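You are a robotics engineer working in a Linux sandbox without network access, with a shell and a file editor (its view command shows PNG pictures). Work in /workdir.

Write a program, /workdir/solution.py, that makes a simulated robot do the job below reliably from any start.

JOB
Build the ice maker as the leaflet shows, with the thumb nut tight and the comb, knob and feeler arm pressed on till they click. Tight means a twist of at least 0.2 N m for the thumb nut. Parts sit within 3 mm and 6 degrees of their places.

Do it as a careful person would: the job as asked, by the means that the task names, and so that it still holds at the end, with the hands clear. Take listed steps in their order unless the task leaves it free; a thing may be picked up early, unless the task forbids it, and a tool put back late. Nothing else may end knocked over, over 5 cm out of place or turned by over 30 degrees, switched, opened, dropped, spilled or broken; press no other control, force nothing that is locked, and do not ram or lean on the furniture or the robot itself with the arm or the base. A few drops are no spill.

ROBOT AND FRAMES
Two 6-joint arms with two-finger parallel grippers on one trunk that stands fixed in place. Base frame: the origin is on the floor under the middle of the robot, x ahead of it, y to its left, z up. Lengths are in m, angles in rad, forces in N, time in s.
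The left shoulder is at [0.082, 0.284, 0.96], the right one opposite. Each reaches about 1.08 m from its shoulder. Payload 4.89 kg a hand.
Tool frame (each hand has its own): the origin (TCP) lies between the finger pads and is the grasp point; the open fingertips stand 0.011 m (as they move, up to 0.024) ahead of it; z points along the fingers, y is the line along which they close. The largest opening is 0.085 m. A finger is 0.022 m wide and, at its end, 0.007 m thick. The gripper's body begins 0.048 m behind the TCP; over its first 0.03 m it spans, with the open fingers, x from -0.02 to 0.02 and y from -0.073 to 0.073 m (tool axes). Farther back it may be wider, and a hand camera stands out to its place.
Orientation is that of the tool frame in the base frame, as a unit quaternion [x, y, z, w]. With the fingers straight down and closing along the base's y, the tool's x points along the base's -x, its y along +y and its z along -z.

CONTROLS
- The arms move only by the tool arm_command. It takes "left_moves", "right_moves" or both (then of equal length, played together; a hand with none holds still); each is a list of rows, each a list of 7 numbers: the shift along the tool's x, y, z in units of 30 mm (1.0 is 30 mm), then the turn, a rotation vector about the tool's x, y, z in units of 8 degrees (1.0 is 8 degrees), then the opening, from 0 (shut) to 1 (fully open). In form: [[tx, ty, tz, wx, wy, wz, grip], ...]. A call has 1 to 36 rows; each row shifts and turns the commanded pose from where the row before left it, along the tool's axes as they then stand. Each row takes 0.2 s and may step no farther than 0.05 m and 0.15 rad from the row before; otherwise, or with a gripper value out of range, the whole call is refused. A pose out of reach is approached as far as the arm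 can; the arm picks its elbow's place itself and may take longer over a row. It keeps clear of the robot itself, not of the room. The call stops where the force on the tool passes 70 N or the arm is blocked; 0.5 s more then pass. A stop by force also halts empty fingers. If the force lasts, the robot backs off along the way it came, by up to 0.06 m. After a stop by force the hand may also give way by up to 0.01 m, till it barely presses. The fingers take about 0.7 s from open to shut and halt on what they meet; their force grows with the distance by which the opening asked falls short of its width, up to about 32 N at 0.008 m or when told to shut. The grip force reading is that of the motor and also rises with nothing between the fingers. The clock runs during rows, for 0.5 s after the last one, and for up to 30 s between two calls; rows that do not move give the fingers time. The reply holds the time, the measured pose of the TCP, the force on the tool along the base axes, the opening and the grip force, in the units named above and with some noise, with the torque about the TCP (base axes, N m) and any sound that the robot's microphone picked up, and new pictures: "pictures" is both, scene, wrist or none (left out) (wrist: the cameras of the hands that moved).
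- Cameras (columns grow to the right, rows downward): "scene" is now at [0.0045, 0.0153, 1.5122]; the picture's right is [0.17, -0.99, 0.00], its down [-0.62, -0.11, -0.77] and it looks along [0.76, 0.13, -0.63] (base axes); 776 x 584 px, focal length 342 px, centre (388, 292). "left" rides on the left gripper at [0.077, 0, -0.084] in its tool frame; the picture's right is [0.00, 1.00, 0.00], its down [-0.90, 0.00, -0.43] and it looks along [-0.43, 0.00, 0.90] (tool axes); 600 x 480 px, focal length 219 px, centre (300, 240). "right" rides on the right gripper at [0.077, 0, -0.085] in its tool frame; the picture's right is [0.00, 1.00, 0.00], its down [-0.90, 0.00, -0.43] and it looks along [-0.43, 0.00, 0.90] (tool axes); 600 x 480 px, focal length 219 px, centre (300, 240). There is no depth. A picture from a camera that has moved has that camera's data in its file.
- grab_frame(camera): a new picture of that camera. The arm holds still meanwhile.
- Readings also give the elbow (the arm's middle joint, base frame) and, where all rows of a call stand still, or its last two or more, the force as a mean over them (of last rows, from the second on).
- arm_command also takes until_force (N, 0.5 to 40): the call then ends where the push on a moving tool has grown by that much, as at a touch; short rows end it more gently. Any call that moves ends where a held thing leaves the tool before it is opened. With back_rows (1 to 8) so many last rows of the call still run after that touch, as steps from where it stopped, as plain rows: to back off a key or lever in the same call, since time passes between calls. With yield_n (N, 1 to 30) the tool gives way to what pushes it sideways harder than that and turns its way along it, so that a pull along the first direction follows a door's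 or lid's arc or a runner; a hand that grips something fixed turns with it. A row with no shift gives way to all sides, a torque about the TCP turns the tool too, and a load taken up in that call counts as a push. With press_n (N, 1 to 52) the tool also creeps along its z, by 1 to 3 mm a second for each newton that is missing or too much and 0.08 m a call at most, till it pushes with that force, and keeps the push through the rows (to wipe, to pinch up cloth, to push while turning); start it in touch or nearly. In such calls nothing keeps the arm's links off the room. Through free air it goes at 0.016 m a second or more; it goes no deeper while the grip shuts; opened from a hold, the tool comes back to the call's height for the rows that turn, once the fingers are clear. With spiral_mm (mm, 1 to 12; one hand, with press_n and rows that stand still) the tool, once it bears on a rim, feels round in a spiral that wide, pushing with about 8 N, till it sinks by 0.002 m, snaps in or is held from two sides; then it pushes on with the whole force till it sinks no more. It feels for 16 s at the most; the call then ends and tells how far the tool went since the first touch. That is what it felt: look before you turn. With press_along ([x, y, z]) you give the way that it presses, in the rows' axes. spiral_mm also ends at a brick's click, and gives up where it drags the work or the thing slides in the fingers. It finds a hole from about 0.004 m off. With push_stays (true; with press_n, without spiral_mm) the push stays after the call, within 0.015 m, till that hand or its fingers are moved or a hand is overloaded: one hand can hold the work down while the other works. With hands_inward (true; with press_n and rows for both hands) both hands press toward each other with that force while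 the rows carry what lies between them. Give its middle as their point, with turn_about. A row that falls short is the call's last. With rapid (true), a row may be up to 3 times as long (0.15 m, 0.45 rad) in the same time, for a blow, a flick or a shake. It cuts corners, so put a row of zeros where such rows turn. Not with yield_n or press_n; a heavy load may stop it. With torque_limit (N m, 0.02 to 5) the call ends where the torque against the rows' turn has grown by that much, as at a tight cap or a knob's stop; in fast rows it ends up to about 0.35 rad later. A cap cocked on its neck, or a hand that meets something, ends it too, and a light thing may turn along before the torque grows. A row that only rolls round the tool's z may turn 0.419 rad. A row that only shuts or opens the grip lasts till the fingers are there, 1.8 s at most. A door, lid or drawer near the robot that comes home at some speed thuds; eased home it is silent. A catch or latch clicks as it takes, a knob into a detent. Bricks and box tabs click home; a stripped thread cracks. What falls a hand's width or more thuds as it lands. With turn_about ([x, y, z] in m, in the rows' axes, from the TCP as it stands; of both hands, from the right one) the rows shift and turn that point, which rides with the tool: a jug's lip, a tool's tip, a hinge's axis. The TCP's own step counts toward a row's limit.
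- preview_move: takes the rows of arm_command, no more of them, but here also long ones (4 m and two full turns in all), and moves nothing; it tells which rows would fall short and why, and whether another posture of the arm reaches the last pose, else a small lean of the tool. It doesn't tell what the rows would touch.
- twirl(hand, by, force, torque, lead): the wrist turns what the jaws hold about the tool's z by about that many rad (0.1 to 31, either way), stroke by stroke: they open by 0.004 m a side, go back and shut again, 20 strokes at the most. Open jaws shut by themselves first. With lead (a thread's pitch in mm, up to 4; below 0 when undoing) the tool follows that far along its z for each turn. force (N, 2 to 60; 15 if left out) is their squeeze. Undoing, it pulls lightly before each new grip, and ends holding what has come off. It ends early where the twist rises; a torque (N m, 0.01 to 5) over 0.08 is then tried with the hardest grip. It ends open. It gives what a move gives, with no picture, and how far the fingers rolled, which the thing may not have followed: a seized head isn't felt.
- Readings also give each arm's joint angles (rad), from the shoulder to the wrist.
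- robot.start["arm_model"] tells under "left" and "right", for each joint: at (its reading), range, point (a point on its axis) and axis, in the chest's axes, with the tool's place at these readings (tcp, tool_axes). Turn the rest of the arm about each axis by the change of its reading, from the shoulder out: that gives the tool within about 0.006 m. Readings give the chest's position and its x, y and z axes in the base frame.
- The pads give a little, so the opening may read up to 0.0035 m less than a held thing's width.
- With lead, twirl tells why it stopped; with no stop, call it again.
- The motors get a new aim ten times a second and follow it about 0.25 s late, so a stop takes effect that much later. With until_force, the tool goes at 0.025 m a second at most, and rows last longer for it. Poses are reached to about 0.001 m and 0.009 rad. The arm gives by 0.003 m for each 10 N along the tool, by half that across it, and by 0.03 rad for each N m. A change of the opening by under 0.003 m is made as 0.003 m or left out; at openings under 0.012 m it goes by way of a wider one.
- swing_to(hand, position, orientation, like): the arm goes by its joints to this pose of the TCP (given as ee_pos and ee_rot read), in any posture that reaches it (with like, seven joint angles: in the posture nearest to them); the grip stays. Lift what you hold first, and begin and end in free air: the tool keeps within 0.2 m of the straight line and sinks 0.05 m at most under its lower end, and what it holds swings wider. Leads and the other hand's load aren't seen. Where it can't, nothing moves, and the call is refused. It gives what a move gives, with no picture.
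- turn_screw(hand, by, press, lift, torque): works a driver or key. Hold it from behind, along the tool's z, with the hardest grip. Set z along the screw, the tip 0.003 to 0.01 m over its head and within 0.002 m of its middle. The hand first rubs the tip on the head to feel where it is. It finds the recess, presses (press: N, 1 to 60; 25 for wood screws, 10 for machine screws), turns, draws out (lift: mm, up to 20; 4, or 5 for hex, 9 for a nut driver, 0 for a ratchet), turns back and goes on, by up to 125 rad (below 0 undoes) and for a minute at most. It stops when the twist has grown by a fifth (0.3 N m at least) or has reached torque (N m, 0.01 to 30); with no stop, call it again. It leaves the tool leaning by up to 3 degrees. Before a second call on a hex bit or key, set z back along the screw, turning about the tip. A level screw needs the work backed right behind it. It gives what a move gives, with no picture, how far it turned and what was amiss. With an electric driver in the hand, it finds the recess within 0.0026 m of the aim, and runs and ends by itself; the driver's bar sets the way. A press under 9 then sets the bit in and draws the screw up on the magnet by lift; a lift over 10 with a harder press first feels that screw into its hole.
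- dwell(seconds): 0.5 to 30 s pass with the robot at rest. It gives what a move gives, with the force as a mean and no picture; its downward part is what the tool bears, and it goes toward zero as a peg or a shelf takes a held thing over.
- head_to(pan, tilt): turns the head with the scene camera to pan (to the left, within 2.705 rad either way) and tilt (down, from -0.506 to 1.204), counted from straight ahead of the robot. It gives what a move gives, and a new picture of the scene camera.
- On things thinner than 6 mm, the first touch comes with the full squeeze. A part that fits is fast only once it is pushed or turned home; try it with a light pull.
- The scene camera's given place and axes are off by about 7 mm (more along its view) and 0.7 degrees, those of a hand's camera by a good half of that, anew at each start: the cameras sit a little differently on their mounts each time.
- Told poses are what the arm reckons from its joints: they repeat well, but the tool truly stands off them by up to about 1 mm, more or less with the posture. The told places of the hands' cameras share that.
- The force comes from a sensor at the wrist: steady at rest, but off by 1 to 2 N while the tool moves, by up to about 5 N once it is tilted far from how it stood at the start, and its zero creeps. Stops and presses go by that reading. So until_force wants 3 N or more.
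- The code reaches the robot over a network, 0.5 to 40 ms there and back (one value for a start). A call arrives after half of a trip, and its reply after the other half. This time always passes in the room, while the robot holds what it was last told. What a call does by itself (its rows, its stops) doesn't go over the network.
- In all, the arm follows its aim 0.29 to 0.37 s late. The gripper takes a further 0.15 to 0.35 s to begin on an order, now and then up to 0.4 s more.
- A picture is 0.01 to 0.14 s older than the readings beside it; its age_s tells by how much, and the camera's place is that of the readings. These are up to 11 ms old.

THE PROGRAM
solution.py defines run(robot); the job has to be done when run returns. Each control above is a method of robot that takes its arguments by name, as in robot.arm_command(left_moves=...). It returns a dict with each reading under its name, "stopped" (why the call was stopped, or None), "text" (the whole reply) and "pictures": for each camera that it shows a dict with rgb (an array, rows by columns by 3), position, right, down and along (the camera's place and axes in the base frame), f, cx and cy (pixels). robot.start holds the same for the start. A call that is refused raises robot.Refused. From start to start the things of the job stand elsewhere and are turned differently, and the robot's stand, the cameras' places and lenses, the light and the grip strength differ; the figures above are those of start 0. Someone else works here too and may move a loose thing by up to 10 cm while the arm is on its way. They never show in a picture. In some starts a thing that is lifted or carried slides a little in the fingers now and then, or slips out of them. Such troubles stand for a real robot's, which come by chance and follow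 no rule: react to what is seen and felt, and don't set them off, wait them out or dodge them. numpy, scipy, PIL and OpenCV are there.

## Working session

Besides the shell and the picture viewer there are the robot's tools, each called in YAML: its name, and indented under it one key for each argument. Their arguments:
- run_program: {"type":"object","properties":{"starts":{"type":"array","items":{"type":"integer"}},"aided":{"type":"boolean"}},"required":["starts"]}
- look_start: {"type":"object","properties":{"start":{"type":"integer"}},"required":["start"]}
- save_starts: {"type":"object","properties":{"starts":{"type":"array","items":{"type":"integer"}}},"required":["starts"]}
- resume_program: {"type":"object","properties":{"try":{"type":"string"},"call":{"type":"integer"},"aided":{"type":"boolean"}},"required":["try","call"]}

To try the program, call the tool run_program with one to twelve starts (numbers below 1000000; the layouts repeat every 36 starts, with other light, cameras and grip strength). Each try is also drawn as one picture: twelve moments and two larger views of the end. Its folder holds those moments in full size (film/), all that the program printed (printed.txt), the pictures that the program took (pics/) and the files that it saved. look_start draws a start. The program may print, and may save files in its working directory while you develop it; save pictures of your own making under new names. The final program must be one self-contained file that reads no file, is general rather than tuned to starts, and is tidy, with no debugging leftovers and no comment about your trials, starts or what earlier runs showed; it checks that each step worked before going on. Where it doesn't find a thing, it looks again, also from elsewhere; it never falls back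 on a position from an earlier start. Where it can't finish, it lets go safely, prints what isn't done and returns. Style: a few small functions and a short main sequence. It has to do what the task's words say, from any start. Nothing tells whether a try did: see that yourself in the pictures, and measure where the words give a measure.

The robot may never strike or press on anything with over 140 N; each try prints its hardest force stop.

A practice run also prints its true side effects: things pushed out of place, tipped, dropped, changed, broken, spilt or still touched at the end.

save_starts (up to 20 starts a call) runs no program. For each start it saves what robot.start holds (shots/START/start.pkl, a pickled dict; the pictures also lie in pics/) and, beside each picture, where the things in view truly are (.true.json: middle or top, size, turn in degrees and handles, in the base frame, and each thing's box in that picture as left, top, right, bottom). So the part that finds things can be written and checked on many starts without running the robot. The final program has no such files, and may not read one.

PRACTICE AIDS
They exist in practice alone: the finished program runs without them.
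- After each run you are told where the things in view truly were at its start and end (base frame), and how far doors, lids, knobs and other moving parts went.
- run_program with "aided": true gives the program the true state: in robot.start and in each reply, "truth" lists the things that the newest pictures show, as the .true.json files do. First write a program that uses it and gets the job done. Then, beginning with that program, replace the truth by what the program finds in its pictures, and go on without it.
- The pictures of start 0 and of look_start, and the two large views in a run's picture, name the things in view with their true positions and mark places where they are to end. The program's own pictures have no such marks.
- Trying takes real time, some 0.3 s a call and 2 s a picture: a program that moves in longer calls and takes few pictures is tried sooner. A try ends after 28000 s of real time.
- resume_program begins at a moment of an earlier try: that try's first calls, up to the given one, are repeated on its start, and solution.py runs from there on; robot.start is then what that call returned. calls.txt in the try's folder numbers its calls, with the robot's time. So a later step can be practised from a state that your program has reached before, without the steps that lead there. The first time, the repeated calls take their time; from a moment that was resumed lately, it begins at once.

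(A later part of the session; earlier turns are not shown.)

```bash
cd /workdir && ls && wc -l src/* && cat mk.sh && cat src/a_geometry* src/b_parts*
```

```text
__pycache__
arm.py
ba.py
data
dbg.py
dev.py
dims.pkl
dry.py
dry.txt
dry2.txt
e.py
e1.py
e2.py
e3.py
e4.py
e5.py
e6.py
e7.py
ed.py
empty.py
fitdims.py
fitgrip.py
grip.pkl
h1.py
h1a.txt
h1b.txt
h2.py
h3.py
h4.py
h5.py
h6.py
h7.py
h8.py
layouts.pkl
layouts.txt
lg
lib.py
mk.sh
mkdrops.py
mkx.py
mv.py
mvs.py
mvs.txt
n1.py
n2.py
n3.py
o0.txt
o1.txt
oc0.txt
oc1.txt
of0.txt
of1.txt
pics
q1.py
q10.py
q11.py
q12.py
q13.py
q14.py
q15.py
q16.py
q2.py
q3.py
q4.py
q5.py
q6.py
q7.py
q8.py
q9.py
qa.txt
qb.txt
r1.py
rect.py
refit.py
runs
sheet.py
shots
sol.py
sol2.py
solution.py
src
src_old
src_old2
src_old3
src_old4
src_old5
st.py
stands.py
start0
sv.py
sv2.py
t.py
t1.png
t1.py
t2.py
t3.py
tri.py
v
vis.py
x1.py
x2.py
x3.py
x4.py
  173 src/a_geometry.py
  144 src/b_parts.py
  193 src/c_vision.py
  207 src/d_search.py
  149 src/e_arm.py
  232 src/f_plan.py
  329 src/g_bench.py
   16 src/h_main.py
   61 src/hooks.py
 1504 total
#!/bin/bash
cd /workdir; cat src/[a-h]_*.py > sol.py
if [ "$1" = final ]; then cp sol.py solution.py; elif [ -n "$1" ]; then cat sol.py src/hooks.py $2 > solution.py; fi
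"""Builds the ice maker of the leaflet, part by part.

Every part is found by laying a model of its edges on the hand cameras' pictures. It is then
gripped from above, measured again in the fingers, lowered into its place and checked.
Lengths are in mm and angles in degrees; a pose is a 4 x 4 matrix.
"""
from contextlib import suppress
from dataclasses import dataclass
from functools import cache, cached_property
from itertools import product

import cv2
import numpy as np
from numpy.linalg import inv, norm
from scipy.spatial import ConvexHull
from scipy.spatial.transform import Rotation

COUNTER = 885.0


class Mishap(Exception):
    """A step did not work out."""


class Moved(Mishap):
    """A thing was found again in another place."""


class Astray(Mishap):
    """A thing has to be looked for, first of all near this pose."""

    def __init__(self, part, near, what):
        super().__init__(f"the {part.name} {what}")
        self.part, self.near = part, near


# ---------------------------------------------------------------- poses and solids

def pose(shift=(0, 0, 0), turn=(0, 0, 0)):
    T = np.tile(np.eye(4), (*np.shape(turn)[:-1], 1, 1))
    T[..., :3, :3] = Rotation.from_rotvec(turn, degrees=True).as_matrix()
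    T[..., :3, 3] = shift
    return T


def flat(x=0, y=0, z=0, yaw=0):
    return pose((x, y, z), (0, 0, yaw))


def turn_of(T):
    return Rotation.from_matrix(T[:3, :3]).as_rotvec(degrees=True)


def yaw_of(T):
    return np.degrees(np.arctan2(T[1, 0], T[0, 0]))


def tilt_of(T):
    return np.degrees(np.arccos(np.clip(T[2, 2], -1, 1)))


def carry(T, points):
    return np.asarray(points) @ T[:3, :3].T + T[:3, 3]


def unit(v):
    return v / (norm(v, axis=-1, keepdims=True) + 1e-12)


def oblong(x0, x1, y0, y1, z):
    return np.array([(x0, y0, z), (x1, y0, z), (x1, y1, z), (x0, y1, z)], float)


def circle(x, y, r, z, corners=32):
    a = np.arange(corners) * 2 * np.pi / corners
    return np.c_[x + r * np.cos(a), y + r * np.sin(a), np.full(corners, z)]


def box(x0, x1, y0, y1, z0, z1):
    return oblong(x0, x1, y0, y1, z0), oblong(x0, x1, y0, y1, z1)


def disc(x, y, r, z0, z1):
    return circle(x, y, r, z0), circle(x, y, r, z1)


def slab(x0, x1, outline):
    return tuple(np.array([(x, y, z) for y, z in outline], float) for x in (x0, x1))


class Shape:
    """Convex prisms and level marks on them, with points strung along their edges."""

    def __init__(self, solids, marks=(), blank=None, gap=2.0):
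        planes, edges, self.first = [], [], []
        for low, high in solids:
            low2, high2 = np.roll(low, -1, 0), np.roll(high, -1, 0)
            cap = unit(np.cross(low[1] - low[0], low[2] - low[1]))
            normals = np.vstack([unit(np.cross(low2 - low, high - low)), cap, cap])
            on = np.vstack([low, low[0], high[0]])
            normals *= np.sign(((on - (low + high).mean(0) / 2) * normals).sum(1))[:, None]
            self.first.append(len(planes))
            planes += list(np.c_[normals, (normals * on).sum(1)])
            side = normals[:-2]
            for a, b, other in ((low, low2, normals[-2]), (high, high2, normals[-1]),
                                (low, high, np.roll(side, 1, 0))):
                edges.append(np.stack([a, b, side, other + 0 * side], 1))
        for mark in marks:
            out = 0 * mark + (0, 0, 1 if mark[0, 2] else -1)
            edges.append(np.stack([mark, np.roll(mark, -1, 0), out, out], 1))
        self.planes, edges = np.array(planes), np.vstack(edges)
        self.corners = np.vstack([np.vstack(solid) for solid in solids])
        self.middle = (self.corners.min(0) + self.corners.max(0)) / 2
        self.size = np.ptp(self.corners, axis=0)

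        counts = np.maximum(1, norm(edges[:, 1] - edges[:, 0], axis=1) / gap).round().astype(int)
        a, b, n1, n2 = np.repeat(edges, counts, 0).transpose(1, 0, 2)
        points = a + (b - a) * np.concatenate([(np.arange(n) + 0.5) / n for n in counts])[:, None]
        bend = (n1 * n2).sum(1)
        beyond = [self.holds(points + 0.4 * way) for way in (n1 + n2, n1 - n2, n2 - n1)]
        keep = (beyond[0] == beyond[1]) & (beyond[0] == beyond[2]) | (bend > 0.85)
        if blank:
            keep &= ~Shape([blank], gap=99).holds(points)
        self.points, self.along = points[keep], unit(b - a)[keep]
        self.faces = n1[keep], n2[keep]
        self.inner = self.points - 1.2 * (n1 + n2)[keep]
        self.rounded = ((bend > 0.85) & (bend < 0.9999))[keep]

    def holds(self, points, margin=0.0):
        inside = (abs(points - self.middle) < self.size / 2 + margin).all(1)
        if inside.any():
            over = points[inside] @ self.planes[:, :3].T - self.planes[:, 3]
            inside[inside] = (np.maximum.reduceat(over, self.first, 1) < margin).any(1)
        return inside

    def hides(self, points, eye):
        rate = (eye - points) @ self.planes[:, :3].T + 1e-12
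        cut = (self.planes[:, 3] - 0.15 - points @ self.planes[:, :3].T) / rate
        enter = np.maximum.reduceat(np.where(rate < 0, cut, 0), self.first, 1)
        leave = np.minimum.reduceat(np.where(rate > 0, cut, 1), self.first, 1)
        return (enter < leave).any(1)

    def seen_from(self, eye):
        one, two = (((eye - self.points) * face).sum(1) > 0 for face in self.faces)
        k = np.flatnonzero(np.where(self.rounded, one != two, one | two))
        return k[~self.hides(self.points[k], eye)]


def clash(one, T1, two, T2, margin):
    """Whether two shapes at these poses come nearer to each other than the margin."""
    T = inv(T1) @ T2
    return one.holds(carry(T, two.points), margin).any() or two.holds(carry(inv(T), one.points), margin).any()


def tip_length(width):
    """How far the fingertips stand ahead of the TCP; they swing forward as they close."""
    return np.sqrt(57 ** 2 - (width / 2 - 6.3) ** 2) - 33.2


@cache
def hand_shape(width):
    h, tip = width / 2, tip_length(width)
    solids = [box(-21, 21, -45, 45, -80, -47), box(-38, 38, -45, 45, -200, -78)]
    for s in (1, -1):
        solids += [box(-11.2, 11.2, s * h, s * (h + 6.7), tip - 38, tip),
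                   box(-8.5, 8.5, s * (h + 6.7), s * (h + 13.5), tip - 38, tip - 5.5),
                   slab(-19, 19, [(s * (h - 1), tip - 37), (s * (h + 15), tip - 36),
                                  (s * (h + 33), tip - 46), (s * 70, -78), (s * 4, -78)])]
    return Shape(solids, gap=3)


# The camera, the block opposite it and the knuckles, with the room that they sweep as the hand advances.
BULK = Shape([box(-59, 100, -18, 18, -200, -82), box(-19, 19, -72, 72, -200, -78)], gap=5)


# ---------------------------------------------------------------- the kit

@dataclass(eq=False)
class Part:
    name: str
    shape: Shape
    tints: list                 # (colour, points that show it); no points stands for all over
    grips: tuple                # fingertips' x, y, z, the yaw of their closing line, the width held
    pinches: tuple = ()         # the same for two faces that can be taken from any side; no yaw: top and foot
    place: tuple = (0, 0, 0)    # of its origin, in the mold's frame
    entry: float = 0.0          # how far above its place it is clear of what it goes into
    proud: float = 0.0          # how far above its place it stops before it is pressed or screwed
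    slack: float = 2.5          # how much higher than that it may stop and still be on its way in
    play: float = 12.0          # how much wider than the part the fingers open
    period: int = 360           # the turn after which it looks the same; 0 if it is round
    plain: float = 0.45         # the least merit at which it counts as seen

    def tints_seen_from(self, eye):
        for colour, points in self.tints:
            points = self.shape.inner if points is None else points
            yield colour, points[~self.shape.hides(points + 8 * unit(eye - points), eye)]


def row(xs, y, z):
    return np.array([(x, y, z) for x in xs], float)


def mold_shape():
    solids = [box(-79, 79, -38, -33.7, 0, 35.5), box(-79, 79, 33, 38, 0, 45.7), box(-78, 78, -33, 32, 0, 16),
              box(-117.5, -86.5, -19.4, 19.4, 0, 35.7), box(85.3, 146.6, -55.7, 55.7, 0, 25),
              box(85.2, 106.6, -77.7, -55.8, 0, 25), box(93, 99, -70, -64, 25, 36.7),
              box(98.8, 139.2, -18.3, 26.3, 25, 30.7), disc(116, -36, 11.2, 25, 30.7),
              disc(116, 38, 4.8, 25, 63.5), disc(116, 38, 2.4, 63.5, 82.7)]
    for s in (1, -1):
        solids += [box(s * 79, s * 85, -38, 38, 0, 33.7), box(s * 46.4, s * 63.6, 38, 40.6, 29.7, 65.2)]
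        solids += [slab(x, x + 6, [(s * 38, 33.7), (s * 38, 45.7), (s * 6.3, 45.7), (s * 4.4, 43.8),
                                   (s * 4.4, 33.7)]) for x in (-85, 79)]
    marks = [oblong(-114.9, -89.1, -16.8, 16.8, 35.7), oblong(100.6, 137.4, -16.5, 24.5, 30.7),
             circle(116, -36, 8.3, 30.7)]
    return Shape(solids, marks, blank=box(-80, 80, -35, 34, -1, 31))


def rake_shape():
    blade = [(-6, 8.9), (6, 8.9), (6, 19.6), (2.1, 30.8), (-2.1, 30.8), (-6, 19.6)]
    return Shape([box(-78.4, 78.4, -6, 6, 0, 8.9), box(-85, -78.4, -4, 4, 0, 7.8),
                  box(78.4, 85, -4, 4, 0, 7.8), box(85, 98, -3.4, 3.4, 0, 6.7)]
                 + [slab(x - 2.1, x + 2.1, blade) for x in 19.7 * np.arange(-3.5, 4)])


def cup_shape():
    return Shape([box(-15, 15, -19, 19, 17, 45.9), box(-10.9, 10.9, -14.7, 14.7, 0, 17),
                  box(15, 29.1, -8, 8, 28.8, 30.8), box(15, 29.1, -8, -6, 30.8, 38.7),
                  box(15, 29.1, 6, 8, 30.8, 38.7)], [oblong(-12.8, 12.8, -16.8, 16.8, 45.9)])


def comb_shape():
    return Shape([box(-74.8, 74.8, -5.9, 5.9, 8, 16.8), box(-74.8, 74.8, -5.9, -2.8, 0, 8),
                  box(-74.8, 74.8, 2.8, 5.9, 0, 8)]
                 + [box(x - 4.9, x + 4.9, 5.9, 23.8, 14.5, 16.8) for x in 19.7 * np.arange(-3, 4)])


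TABS = [box(x - 0.8, x + 0.8, -3.3, 3.3, 15.3, 23.3) for x in (-4, 4)]
TAB_ENDS = Shape(TABS, blank=box(-5.2, 5.2, -4, 4, 15, 23), gap=0.8)


def thermostat_shape():
    return Shape([disc(0, 0, 7.7, 0, 15.3), *TABS], [circle(0, 0, 7.7, 2.5)],
                 blank=box(-5.2, 5.2, -4, 4, 15, 18.5), gap=1.3)


def module_shape():
    return Shape([box(-17.8, 17.8, -19.7, 19.7, 0, 35.8), disc(0, -12, 4.1, 35.8, 40.2),
                  disc(0, -12, 3, 40.2, 50.4), box(-26.8, -17.8, -12.4, 4.4, 17.4, 23.5),
                  box(-26.8, -17.8, -12.4, -8.5, 8.3, 17.4), box(-26.8, -17.8, 0.5, 4.4, 8.3, 17.4)],
                 [oblong(-15.1, 15.1, 3.7, 12.1, 35.8)])


def cover_shape():
    walls = [wall for s in (1, -1) for wall in (box(s * 25, s * 27, -52, 52, 0, 38.3),
                                                box(-25, 25, s * 50, s * 52, 0, 38.3))]
    return Shape([box(-27, 27, -52, 52, 38.3, 40.3), *walls],
                 [circle(0, 37.9, 3.3, 40.3), circle(3, -8.1, 4.6, 40.3)])


def nut_shape():
    return Shape([disc(0, 0, 12.3, 6.2, 16.8), disc(0, 0, 4.9, 0, 6.2)], [circle(0, 0, 3.1, 16.8)])


def knob_shape():
    return Shape([disc(0, 0, 11.1, 0, 13.6), (circle(0, 0, 11.1, 13.6), circle(0, 0, 10, 14.9))],
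                 [circle(0, 0, 3, 0)])


def feeler_shape():
    return Shape([box(-7.9, 7.9, -7.9, 7.9, 0, 17.3), box(-105.5, -7.9, -2.8, 2.8, 0.5, 12.1),
                  box(-139.2, -105.5, -7.6, 7.6, 0, 11.7)])


def round_grips(z, width):
    return tuple((0, 0, z, yaw, width) for yaw in range(0, 180, 15))


MOLD = Part("mold", mold_shape(),
            [("dark", np.vstack([row(range(-70, 71, 28), 18, 25), row((-60, -40, 40, 60), -38, 20)])),
             ("pale", row((112, 126), -48, 25))],
            grips=((28, 0, 14, 90, 76), (0, 0, 14, 90, 76), (28, -2, 22, 90, 80)))
RAKE = Part("ejector rake", rake_shape(), [("pale", None), ("blue", row((90, 94), 0, 5))],
            grips=tuple((x, 0, 3, 90, 12) for x in (0, 39.4, -39.4)),
            pinches=(*((x, 0, 6, 90, 12) for x in (0, 39.4, -39.4)), *((0, y, 19.3, 0, 23.9) for y in (6.5, -6.5))),
            place=(0, 0, 34.5), entry=12, slack=5, plain=0.3)
CUP = Part("fill cup", cup_shape(), [("pale", None)],
           grips=((0, 0, 23, 90, 38),), pinches=((0, 0, 31, 90, 38), (7, 0, 33, 0, 44.1)),
           place=(-102, 0, 20.5), entry=16, slack=7)
COMB = Part("stripper comb", comb_shape(), [("blue", None)],
            grips=((0, 18.3, 12, 0, 49.5), *((x, 9, 3, 90, 29.7) for x in (0, 39.4, -39.4))),
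            pinches=((0, 22, 15.6, 0, 49.5), (0, 18, 15.6, 0, 49.5), (0, 18.3, 14.4, 0, 49.5), (0, 9, 13, 90, 29.7)),
            place=(0, -36, 28.5), entry=8, proud=1.5, play=3)
THERMOSTAT = Part("thermostat", thermostat_shape(), [("red", circle(0, 0, 5, 9, 6))],
                  grips=round_grips(7, 15.7), pinches=round_grips(12, 15.7),
                  place=(116, -36, 26.5), entry=5, period=180, plain=0.3)
MODULE = Part("drive module", module_shape(), [("dark", None), ("pale", row((-8, 8), 7, 35))],
              grips=((0, 0, 25.5, 0, 36), (2, 0, 12, 90, 39.6)),
              pinches=((0, 0, 22, 90, 39.6), (0, 0, 29, 0, 36), (-4.5, -4, 19, 0, 44.6)),
              place=(119, 4, 26.5), entry=9, slack=3.5)
COVER = Part("head cover", cover_shape(), [("pale", None), ("dark", np.array([(0, 37.8, 40), (3, -8.1, 40)]))],
             grips=tuple((0, y, 23, 0, 54) for y in (0, 25, -25)),
             pinches=(*((0, y, 22, 0, 54) for y in (0, 35, -35)),
                      *((x, y, 20.2, None, 40.3) for x in (20, -20) for y in (45, -45))),
             place=(116, 0, 26.5), entry=57, play=8)
NUT = Part("thumb nut", nut_shape(), [("gold", None)],
           grips=round_grips(4, 24.7), pinches=round_grips(11.5, 24.7) + round_grips(7.5, 24.7),
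           place=(116, 38, 66.5), entry=17, proud=6.5, slack=4.2, period=0, plain=0.35)
KNOB = Part("size knob", knob_shape(), [("blue", None), ("dark", row((0,), 0, 0.3))],
            grips=round_grips(3.5, 22), pinches=round_grips(10, 22) + round_grips(4.5, 22),
            place=(119, -8, 66.5), entry=11, proud=2, slack=3.5, period=0)
FEELER = Part("feeler arm", feeler_shape(), [("pale", None)],
              grips=((-29, 0, 2.5, 90, 5.6), (-70, 0, 2.5, 90, 5.6)),
              pinches=((0, 0, 10, 90, 15.8), (-50, 0, 7, 90, 5.6), (-122, 0, 7, 90, 15.2),
                       *((0, y, z, 0, 15.8) for y in (4.8, -4.8) for z in (14.3, -1.5))),
              place=(96, -67, 26), entry=11, proud=2, slack=3.5, play=11)
STEPS = (RAKE, CUP, COMB, THERMOSTAT, MODULE, COVER, NUT, KNOB, FEELER)
CLICKING = (COMB, KNOB, FEELER)
```

```bash
cd /workdir && cat src/c_vision* src/d_search*
```

```text
# ---------------------------------------------------------------- seeing

MOUNT = pose((76.85, -0.14, -84.6), (0, -25.5, 0)) @ flat(yaw=90)
HAND_OUTLINE = np.array([       # stretches of the open hand's outline, in the tool frame
    (-10.97, 42.74, -24.19, -10.98, 42.77, 5.0), (-5.0, 42.71, 11.16, 6.0, 42.59, 10.91),
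    (10.95, 43.18, 7.66, 10.96, 47.61, 7.84), (11.04, 49.05, 5.99, 11.03, 49.09, 0.02),
    (8.17, 58.11, -30.84, 7.42, 63.29, -32.25), (12.1, 73.6, -42.62, 12.39, 71.57, -56.28),
    (-11.93, 60.46, -53.34, -11.98, 61.91, -42.4), (17.7, 39.07, -55.8, 17.63, 32.29, -63.76),
    (10.43, 6.5, -48.55, 10.63, 12.0, -48.5)]).reshape(-1, 2, 3)
LYING = (30, 30, 0.2, 0.1, 0.1, 30)     # how far a thing on the counter may be off a guess
LOOSE = (10, 10, 10, 15, 15, 15)        # the same for one that has fallen
CELL, PAD = 2.0, 90


def sample(image, uv):
    uv = uv.astype(np.float32)
    return cv2.remap(image, uv[..., 0], uv[..., 1], cv2.INTER_CUBIC, borderMode=cv2.BORDER_REPLICATE)


def grain(rgb):
    """Edge direction at each pixel as cosine and sine of its double; near 0 where no edge is."""
    log = cv2.GaussianBlur(np.log(np.maximum(rgb, 0) + 25), (0, 0), 0.7)
    gx, gy = cv2.Sobel(log, -1, 1, 0, scale=1 / 8), cv2.Sobel(log, -1, 0, 1, scale=1 / 8)
    xx, yy, xy = ((a * b).mean(2) for a, b in ((gx, gx), (gy, gy), (gx, gy)))
    return np.dstack([xx - yy, 2 * xy]) / (xx + yy + 0.02 ** 2)[..., None]


def doubled(n):
    return np.stack([n[..., 0] ** 2 - n[..., 1] ** 2, 2 * n[..., 0] * n[..., 1]], -1)


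class View:
    """One picture of a hand camera, with the pose that the hand had."""

    def __init__(self, picture, tcp, mount, width):
        self.rgb = picture["rgb"].astype(np.float32)
        self.f, self.centre = picture["f"], np.array([picture["cx"], picture["cy"]]) - 0.5
        told = np.stack([picture["right"], picture["down"], picture["along"]], 1)
        self.tool = pose(tcp, turn_of(told @ MOUNT[:3, :3].T))
        self.camera = self.tool @ mount
        self.hand = hand_shape(round(width)), self.tool

    def pixel(self, points):
        local = carry(inv(self.camera), points)
        return self.centre + self.f * local[..., :2] / np.maximum(local[..., 2:], 10)

    def shows(self, points, others):
        """Which of these points are in the picture and hidden by none of the other things."""
        seen = (abs(self.pixel(points) - self.centre) < self.centre - 3).all(1)
        for shape, T in others:
            seen &= ~shape.hides(carry(inv(T), points), (inv(T) @ self.camera)[:3, 3])
        return seen

    def across(self, points, along):
        """Pixels of these edge points and the edges' normals there."""
        uv = self.pixel(points)
        return uv, unit(self.pixel(points + 0.1 * along) - uv) @ [[0, -1], [1, 0]]

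    def edges_of(self, shape, T, others):
        k = shape.seen_from((inv(T) @ self.camera)[:3, 3])
        points, along = carry(T, shape.points[k]), shape.along[k] @ T[:3, :3].T
        end_on = abs((unit(points - self.camera[:3, 3]) * along).sum(1)) > 0.96
        keep = self.shows(points, [self.hand, *others]) & ~end_on
        return points[keep], along[keep]

    def nearest_edge(self, uv, n, reach):
        """Distance along n to the likeliest edge within reach (pixels), and its contrast."""
        s = np.arange(-2 * reach - 2, 2 * reach + 2.5) / 2
        line, side = uv[:, None] + s[:, None] * n[:, None], n[:, None] @ [[0, 1], [-1, 0]]
        profile = sum(sample(self.rgb, line + d * side) for d in (-1, 0, 1)) / 3
        slope = norm(profile[:, 2:] - profile[:, :-2], axis=2) / np.sqrt(3)
        a, b, c, s = slope[:, :-2], slope[:, 1:-1], slope[:, 2:], s[2:-2]
        merit = np.where((b > a) & (b >= c), np.sqrt(b) * np.exp(-(s / reach) ** 2), 0)
        best = np.arange(len(uv)), merit.argmax(1)
        a, b, c = a[best], b[best], c[best]
        return s[best[1]] + np.clip((a - c) / (a - 2 * b + c - 1e-6), -1, 1) / 4, b * (merit[best] > 0)

    def pull(self, points, along, about, reach):
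        """Normal equations for the shift and turn that bring edge points onto the picture's edges."""
        uv, n = self.across(points, along)
        off, contrast = self.nearest_edge(uv, n, reach)
        weight = contrast ** 2 / (contrast ** 2 + 64) / (1 + (4 * off / reach) ** 2)
        depth = carry(inv(self.camera), points)[:, 2:]
        push = np.c_[self.f * n, -(n * (uv - self.centre)).sum(1)] / depth @ self.camera[:3, :3].T
        axes = about[:3, :3]
        J = np.c_[push @ axes, np.radians(np.cross(points - about[:3, 3], push)) @ axes]
        return J.T * weight @ J, J.T @ (weight * off)

    @cached_property
    def grain(self):
        return grain(self.rgb)

    @cached_property
    def clear(self):
        """1 at the pixels that the hand does not cover."""
        uv = np.dstack(np.meshgrid(*(np.arange(1.5, n, 4) for n in self.rgb.shape[1::-1])))
        far = carry(self.camera, 300 * np.dstack([(uv - self.centre) / self.f, 1 + 0 * uv[..., 0]]))
        clear = self.shows(far.reshape(-1, 3), [self.hand]).reshape(uv.shape[:2])
        return cv2.resize(cv2.erode(clear.astype(np.float32), None), None, fx=4, fy=4)


def calibrate(picture):
    """The camera's true pose on the hand, from the outline of the open fingers."""
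    view = View(picture, (0, 0, 0), MOUNT, 85)
    view.camera = MOUNT
    start, end = HAND_OUTLINE[:, None, 0], HAND_OUTLINE[:, None, 1]
    points = (start + (end - start) * np.linspace(0.04, 0.96, 14)[:, None]).reshape(-1, 3)
    along = np.repeat(unit(end - start)[:, 0], 14, 0)
    points, along = np.vstack([points, points * (1, -1, 1)]), np.vstack([along, along * (-1, 1, -1)])
    log = cv2.GaussianBlur(np.log(view.rgb.mean(2) + 20), (0, 0), 2)
    slope = np.dstack([cv2.Sobel(log, -1, 1, 0), cv2.Sobel(log, -1, 0, 1)])
    slope /= norm(slope, axis=2, keepdims=True) + 0.4
    shifts = np.mgrid[-9:10, -9:10, -20:21:2].reshape(3, -1).T @ MOUNT[:3, :3].T
    merit = (sample(slope, view.pixel(points - shifts[:, None])) * view.across(points, along)[1]).sum((1, 2))
    about, stiff = pose(MOUNT[:3, 3]), np.diag(1 / np.square((10, 10, 10, 0.6, 0.6, 0.6)))
    move = np.r_[-shifts[merit.argmax()], 0, 0, 0]
    for reach in (5, 4, 3, 3, 2, 2, 1.5, 1.5):
        moved = carry(about @ pose(move[:3], move[3:]) @ inv(about), points)
        uv, n = view.across(moved, along)
        bright, dark = sample(view.rgb, np.stack([uv + reach * n, uv - reach * n])).mean(2)
        keep = (bright > dark + 15) & view.shows(moved, [])
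        H, b = view.pull(moved[keep], along[keep], about, reach)
        move += np.linalg.solve(H + stiff, b - stiff @ move)
    return about @ inv(pose(move[:3], move[3:])) @ inv(about) @ MOUNT


def fit(shape, T, views, spread=LYING, others=(), reaches=(3, 2, 2, 1.5, 1.5), about=None):
    """Moves a shape from pose T, as far as spread allows, till its edges lie on the pictures'."""
    about = pose(carry(T, shape.middle)) if about is None else about
    stiff, move, start = np.diag(1 / np.square(spread)), np.zeros(6), inv(about) @ T
    for i, reach in enumerate(reaches):
        if i % 3 == 0:
            edges = [(view, *view.edges_of(shape, T, others)) for view in views]
            edges = [(v, carry(inv(T), p), d @ T[:3, :3]) for v, p, d in edges if len(p)]
        H, b = stiff, -stiff @ move
        for view, points, along in edges:
            more = view.pull(carry(T, points), along @ T[:3, :3].T, about @ pose(move[:3]), reach)
            H, b = H + more[0], b + more[1]
        move = move + np.linalg.solve(H, b)
        T = about @ pose(move[:3], move[3:]) @ start
    return T


def likeness(shape, T, views, others=(), moves=np.eye(4)[None]):
    """How well the pictures show the shape's edges, from 0 up to 1, after each of these moves."""
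    total, count, turns = np.zeros(len(moves)), 5, moves[:, :3, :3].transpose(0, 2, 1)
    for view in views:
        points, along = view.edges_of(shape, T, others)
        if len(points):
            uv, n = view.across(points @ turns + moves[:, None, :3, 3], along @ turns)
            total, count = total + (sample(view.grain, uv) * doubled(n)).sum((1, 2)), count + len(points)
    return total.squeeze() / count


def grid_of_moves(x=(0,), y=(0,), z=(0,), tip=(0,), yaw=(0,)):
    return np.array([pose(move[:3], (0, *move[3:])) for move in product(x, y, z, tip, yaw)])


NUDGES = grid_of_moves(x=range(-5, 6), y=range(-5, 6))


def refine(shape, T, views, others=(), moves=NUDGES, spread=LYING, about=None, doubts=0):
    """Tries all these moves, so as not to take one edge for another, and fits the best."""
    about = pose(carry(T, shape.middle)) if about is None else about
    moves = about @ moves @ inv(about)
    move = moves[(likeness(shape, T, views, others, moves) - doubts).argmax()]
    return fit(shape, move @ T, views, spread, others, about=about)


SPINS = grid_of_moves(x=(-0.5, 0, 0.5), y=(-0.5, 0, 0.5), yaw=range(-90, 90, 2))


def aligned(part, T, views, others):
    """The thermostat is round, so its tabs alone tell how it is turned."""
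    if part is not THERMOSTAT:
        return T
    doubts = 0.12 * np.sqrt(abs(SPINS[:, 1, 0]))
    tabs = refine(TAB_ENDS, T, views, others, SPINS, (0.5, 0.5, 0.2, 0.1, 0.1, 30), T, doubts)
    return T @ flat(yaw=yaw_of(inv(T) @ tabs))


def polish(shape, T, views, others, spread):
    """Tries ever smaller random moves, in the ways that spread leaves free, and fits the best."""
    for size in (4, 2, 1):
        about = pose(carry(T, shape.middle), turn_of(T) * (spread is LOOSE))
        corners = carry(inv(about) @ T, shape.corners)
        levers = [norm(np.delete(corners, i, 1), axis=1).max() for i in range(3)]
        scale = size * np.r_[1, 1, 1, np.degrees(1) / levers] * (np.array(spread) > 1)
        steps = np.vstack([np.zeros(6), np.random.default_rng(size).normal(size=(300, 6))]) * scale
        T = refine(shape, T, views, others, pose(steps[:, :3], steps[:, 3:]), spread, about)
    return T


def coloured(rgb, colour):
    r, g, b = np.moveaxis(np.log(np.maximum(rgb, 0) + 10), -1, 0)
    light = rgb.max(-1)
    return {"blue": b - r > 0.24, "red": r - g > 0.42, "gold": (g - b > 0.42) & (r - g < 0.42),
            "dark": light < 115,
            "pale": (light > 90) & (abs(r - g) < 0.2) & (abs(g - b) < 0.27)}[colour]


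def tint_match(part, T, views, others=()):
    """How well the part shows its colours, from 0 up to 1, for the colour that fits worst."""
    hits = {colour: [] for colour, _ in part.tints}
    for view in views:
        for colour, points in part.tints_seen_from((inv(T) @ view.camera)[:3, 3]):
            points = carry(T, points)
            points = points[view.shows(points + 8 * unit(view.camera[:3, 3] - points), [view.hand, *others])]
            if len(points):
                hits[colour] += list(coloured(sample(view.rgb, view.pixel(points)[None])[0], colour))
    return min(min(1, 1.3 * np.mean(hit)) if hit else 0.8 * (rank > 0) for rank, hit in enumerate(hits.values()))


def some(items, count):
    return items[np.random.default_rng(0).permutation(len(items))[:count]]


class Chart:
    """The pictures laid onto level planes over a patch of the counter, as seen from above."""

    def __init__(self, views, low, high, things=()):
        self.views, self.low, self.things, self.layers = views, np.array(low, float), things, {}
        self.grid = np.dstack(np.meshgrid(*(np.arange(a, b, CELL / 2) for a, b in zip(low, high))))

    def layer(self, z):
        """Edge directions and colours at this height as a mean over the views, and where it is free."""
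        if z not in self.layers:
            points = np.dstack([self.grid, np.full(self.grid.shape[:2], COUNTER + z)])
            cells, total, weights = points[::2, ::2], 0, 0.01
            for view in self.views:
                uv = view.pixel(points).astype(np.float32)
                rgb = sample(view.rgb, uv)
                steep = (unit(view.camera[:3, 3] - cells)[..., 2:] ** 4).astype(np.float32)
                weight = cv2.remap(view.clear, uv[::2, ::2], None, cv2.INTER_LINEAR)[..., None] * steep
                edges = grain(rgb)
                edges = cv2.GaussianBlur(edges, (0, 0), 1.2) - cv2.blur(edges, (15, 15))
                total, weights = total + weight * np.dstack([edges, rgb])[::2, ::2], weights + weight
            free = ~occupied(cells.reshape(-1, 3), self.things).reshape(cells.shape[:2])
            self.layers[z] = *np.dsplit(total / weights, [2]), free
        return self.layers[z]

    def votes(self, z, what):
        """How far the cells at this height are free, or show this colour or this edge direction."""
        edges, rgb, free = self.layer(z)
        if isinstance(what, str):
            return np.pad(np.float32(free if what == "free" else coloured(rgb, what)), PAD)
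        return np.pad(edges @ -np.float32([np.cos(what), np.sin(what)]), PAD)

    def guesses(self, part, rest, level):
        """Scores and poses of the part, the way up that rest has, at this height over the counter."""
        def tally(points, whats):
            total = np.zeros(self.grid[::2, ::2].shape[:2], np.float32)
            for (j, i, k), what in zip(np.round(points / (CELL, CELL, 4)).astype(int).tolist(), whats):
                total += votes(4 * k, what)[PAD + i:, PAD + j:][:len(total), :total.shape[1]]
            return total / len(points)

        rest = pose((0, 0, -COUNTER)) @ rest
        shape, eye, votes = part.shape, carry(inv(rest), (0, 0, 5000)), cache(self.votes)
        k = shape.seen_from(eye)
        k = k[(abs(shape.along[k] @ rest[2, :3]) < 0.6) & (carry(rest, shape.points[k])[:, 2] > 3)]
        k = k[np.unique(np.round(carry(rest, shape.points[k])[:, :2] / 1.3), axis=0, return_index=True)[1]]
        weight, k = np.sqrt(len(k)), some(k, 70)
        spots = [(what, some(p, 8)) for what, p in (*part.tints_seen_from(eye), ("free", shape.inner)) if len(p)]
        step = min(15, 190 / norm(carry(rest, shape.corners)[:, :2], axis=1).max())
        for yaw in np.arange(0, 1 + (part.period if tilt_of(rest) < 1 else 360), step):
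            S = flat(z=level, yaw=yaw) @ rest
            angles = np.round(np.arctan2(*doubled(shape.along[k] @ S[:2, :3].T).T[::-1]) * 2) / 2
            score = weight * tally(carry(S, shape.points[k]), angles.tolist())
            score *= 0.5 + np.min([tally(carry(S, p), [what] * len(p)) for what, p in spots], 0)
            for _ in range(3):
                i, j = np.unravel_index(score.argmax(), score.shape)
                yield score[i, j], flat(*self.low + CELL * np.array((j, i)), COUNTER) @ S
                score[max(0, i - 6):i + 7, max(0, j - 6):j + 7] = -1


def occupied(points, things):
    inside = np.zeros(len(points), bool)
    for shape, T in things:
        inside |= shape.holds(carry(inv(T), points))
    return inside


def resting(part, R):
    """The part turned by R, with its middle at x = y = 0 and its lowest corner on the counter."""
    R = pose(turn=turn_of(R))
    return pose((*-carry(R, part.shape.middle)[:2], COUNTER - carry(R, part.shape.corners)[:, 2].min())) @ R


def rests_at(part, ways):
    """The part resting at each of these tilts and sides, unless that stands it on end."""
    rests = (resting(part, pose(turn=(tilt, 0, 0)) @ flat(yaw=side)) for tilt, side in ways)
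    return [rest for rest in rests if carry(rest, part.shape.middle)[2] < COUNTER + 55]


def rests_of(part):
    """Ways up in which the part may lie on the bare counter: on the larger faces of its hull."""
    hull, ways = ConvexHull(part.shape.corners), {}
    a, b, c = hull.points[hull.simplices.T]
    for x, y, z in -hull.equations[np.argsort(-norm(np.cross(b - a, c - a), axis=1)), :3]:
        tilt = np.degrees(np.arccos(np.clip(z, -1, 1)))
        side = np.degrees(np.arctan2(x, y)) % (part.period or 1) * (abs(z) < 0.9999)
        ways.setdefault((round(tilt / 15), round(side / 22.5)), (tilt, side))
    return rests_at(part, ways.values())[:20]


def tumbles(part):
    """Ways up in which the part may lie on other things."""
    counts = {tilt: max(1, 4 * round(4 * np.sin(np.radians(tilt)))) for tilt in np.arange(0, 181, 22.5)}
    return rests_at(part, [(tilt, side) for tilt in counts
                           for side in np.arange(0, part.period or 1, 360 / counts[tilt])])


def gap_between(part, T1, T2):
    """How far the part's corners move, at most, from one pose to the other."""
    corners = part.shape.corners if part.period == 360 else np.array([(0, 0, 0), (0, 0, 15)])
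    return norm(carry(T1, corners) - carry(T2, corners), axis=1).max()


def middle_of(part, T):
    return carry(T, part.shape.middle)[:2]


def apart(part, poses):
    """The first of these poses in each place."""
    middles = np.array([middle_of(part, T) for T in poses])
    return [T for i, T in enumerate(poses) if (norm(middles[:i] - middles[i], axis=1) > 35).all()]


def flattened(T):
    return flat(*T[:2, 3], COUNTER, yaw_of(T))


def lies_flat(part, T):
    return gap_between(part, T, flattened(T)) < 4


def settled(part, T):
    return flattened(T) if lies_flat(part, T) else T


def nearest_views(views, T, count=3):
    good = [v for v in views if v.shows(T[None, :3, 3], [v.hand])[0]]
    return sorted(good, key=lambda v: norm(v.camera[:3, 3] - T[:3, 3]))[:count]


def merit_of(part, T, views, others=()):
    return likeness(part.shape, T, views, others) * (0.2 + 0.8 * tint_match(part, T, views, others))


def evidence_for(part, T, views, others):
    """Grows with the length of the pictures' edges that the part accounts for at this pose."""
    total = 0
    for view in views:
        uv, n = view.across(*view.edges_of(part.shape, T, others))
        if len(uv):
            _, cell, crowd = np.unique(np.round(uv / 2) @ (1, 1000), return_inverse=True, return_counts=True)
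            total += (((sample(view.grain, uv[None])[0] * doubled(n)).sum(1) - 0.25) / crowd[cell]).sum()
    return total * tint_match(part, T, views, others)


def possible(part, T, others):
    """Whether the part would lie on something at this pose, and within nothing."""
    inner = carry(T, part.shape.inner)
    low = inner[:, 2].min() - COUNTER
    return part is MOLD or (low > -5 and (low < 8 or occupied(inner - (0, 0, 9), others).any())
                            and occupied(inner, others).mean() < 0.2)


def alike(part, T1, T2):
    return gap_between(part, T1, T2) < 12 and T1[:3, 2] @ T2[:3, 2] > 0.85


def shortlist(part, chart, around, rests, level, count):
    """The best guesses that are possible and differ from each other."""
    poses, guesses = [], [guess for rest in rests for guess in chart.guesses(part, rest, level)]
    for _, T in sorted(guesses, key=lambda guess: -guess[0])[:1000]:
        if possible(part, T, around(part, T)) and not any(alike(part, T, other) for other in poses):
            poses.append(T)
        if len(poses) == count:
            break
    return poses


def detect(part, chart, around, fallen=False):
    """Poses in which the part is seen, the likeliest first; around(part, T) gives the other things."""
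    guesses, found = shortlist(part, chart, around, [resting(part, np.eye(4))], 0, 10), []
    if fallen:
        guesses += [T for rest in rests_of(part) for T in shortlist(part, chart, around, [rest], 0, 4)]
        for z in range(0, 73, 8):
            if z == 0 or not chart.layer(z - 4)[2].all():
                guesses += shortlist(part, chart, around, tumbles(part), z, 12)
    for T in guesses:
        views, others = nearest_views(chart.views, T @ pose(part.shape.middle)), around(part, T)
        for spread, trust in ((LYING, 1), (LOOSE, 0.95))[:1 + fallen]:
            T = polish(part.shape, T, views, others, spread)
            if possible(part, T, others) and merit_of(part, T, views, others) > part.plain:
                found.append((trust * evidence_for(part, T, chart.views, others), aligned(part, T, views, others)))
    return [T for _, T in sorted(found, key=lambda finding: -finding[0])]
```

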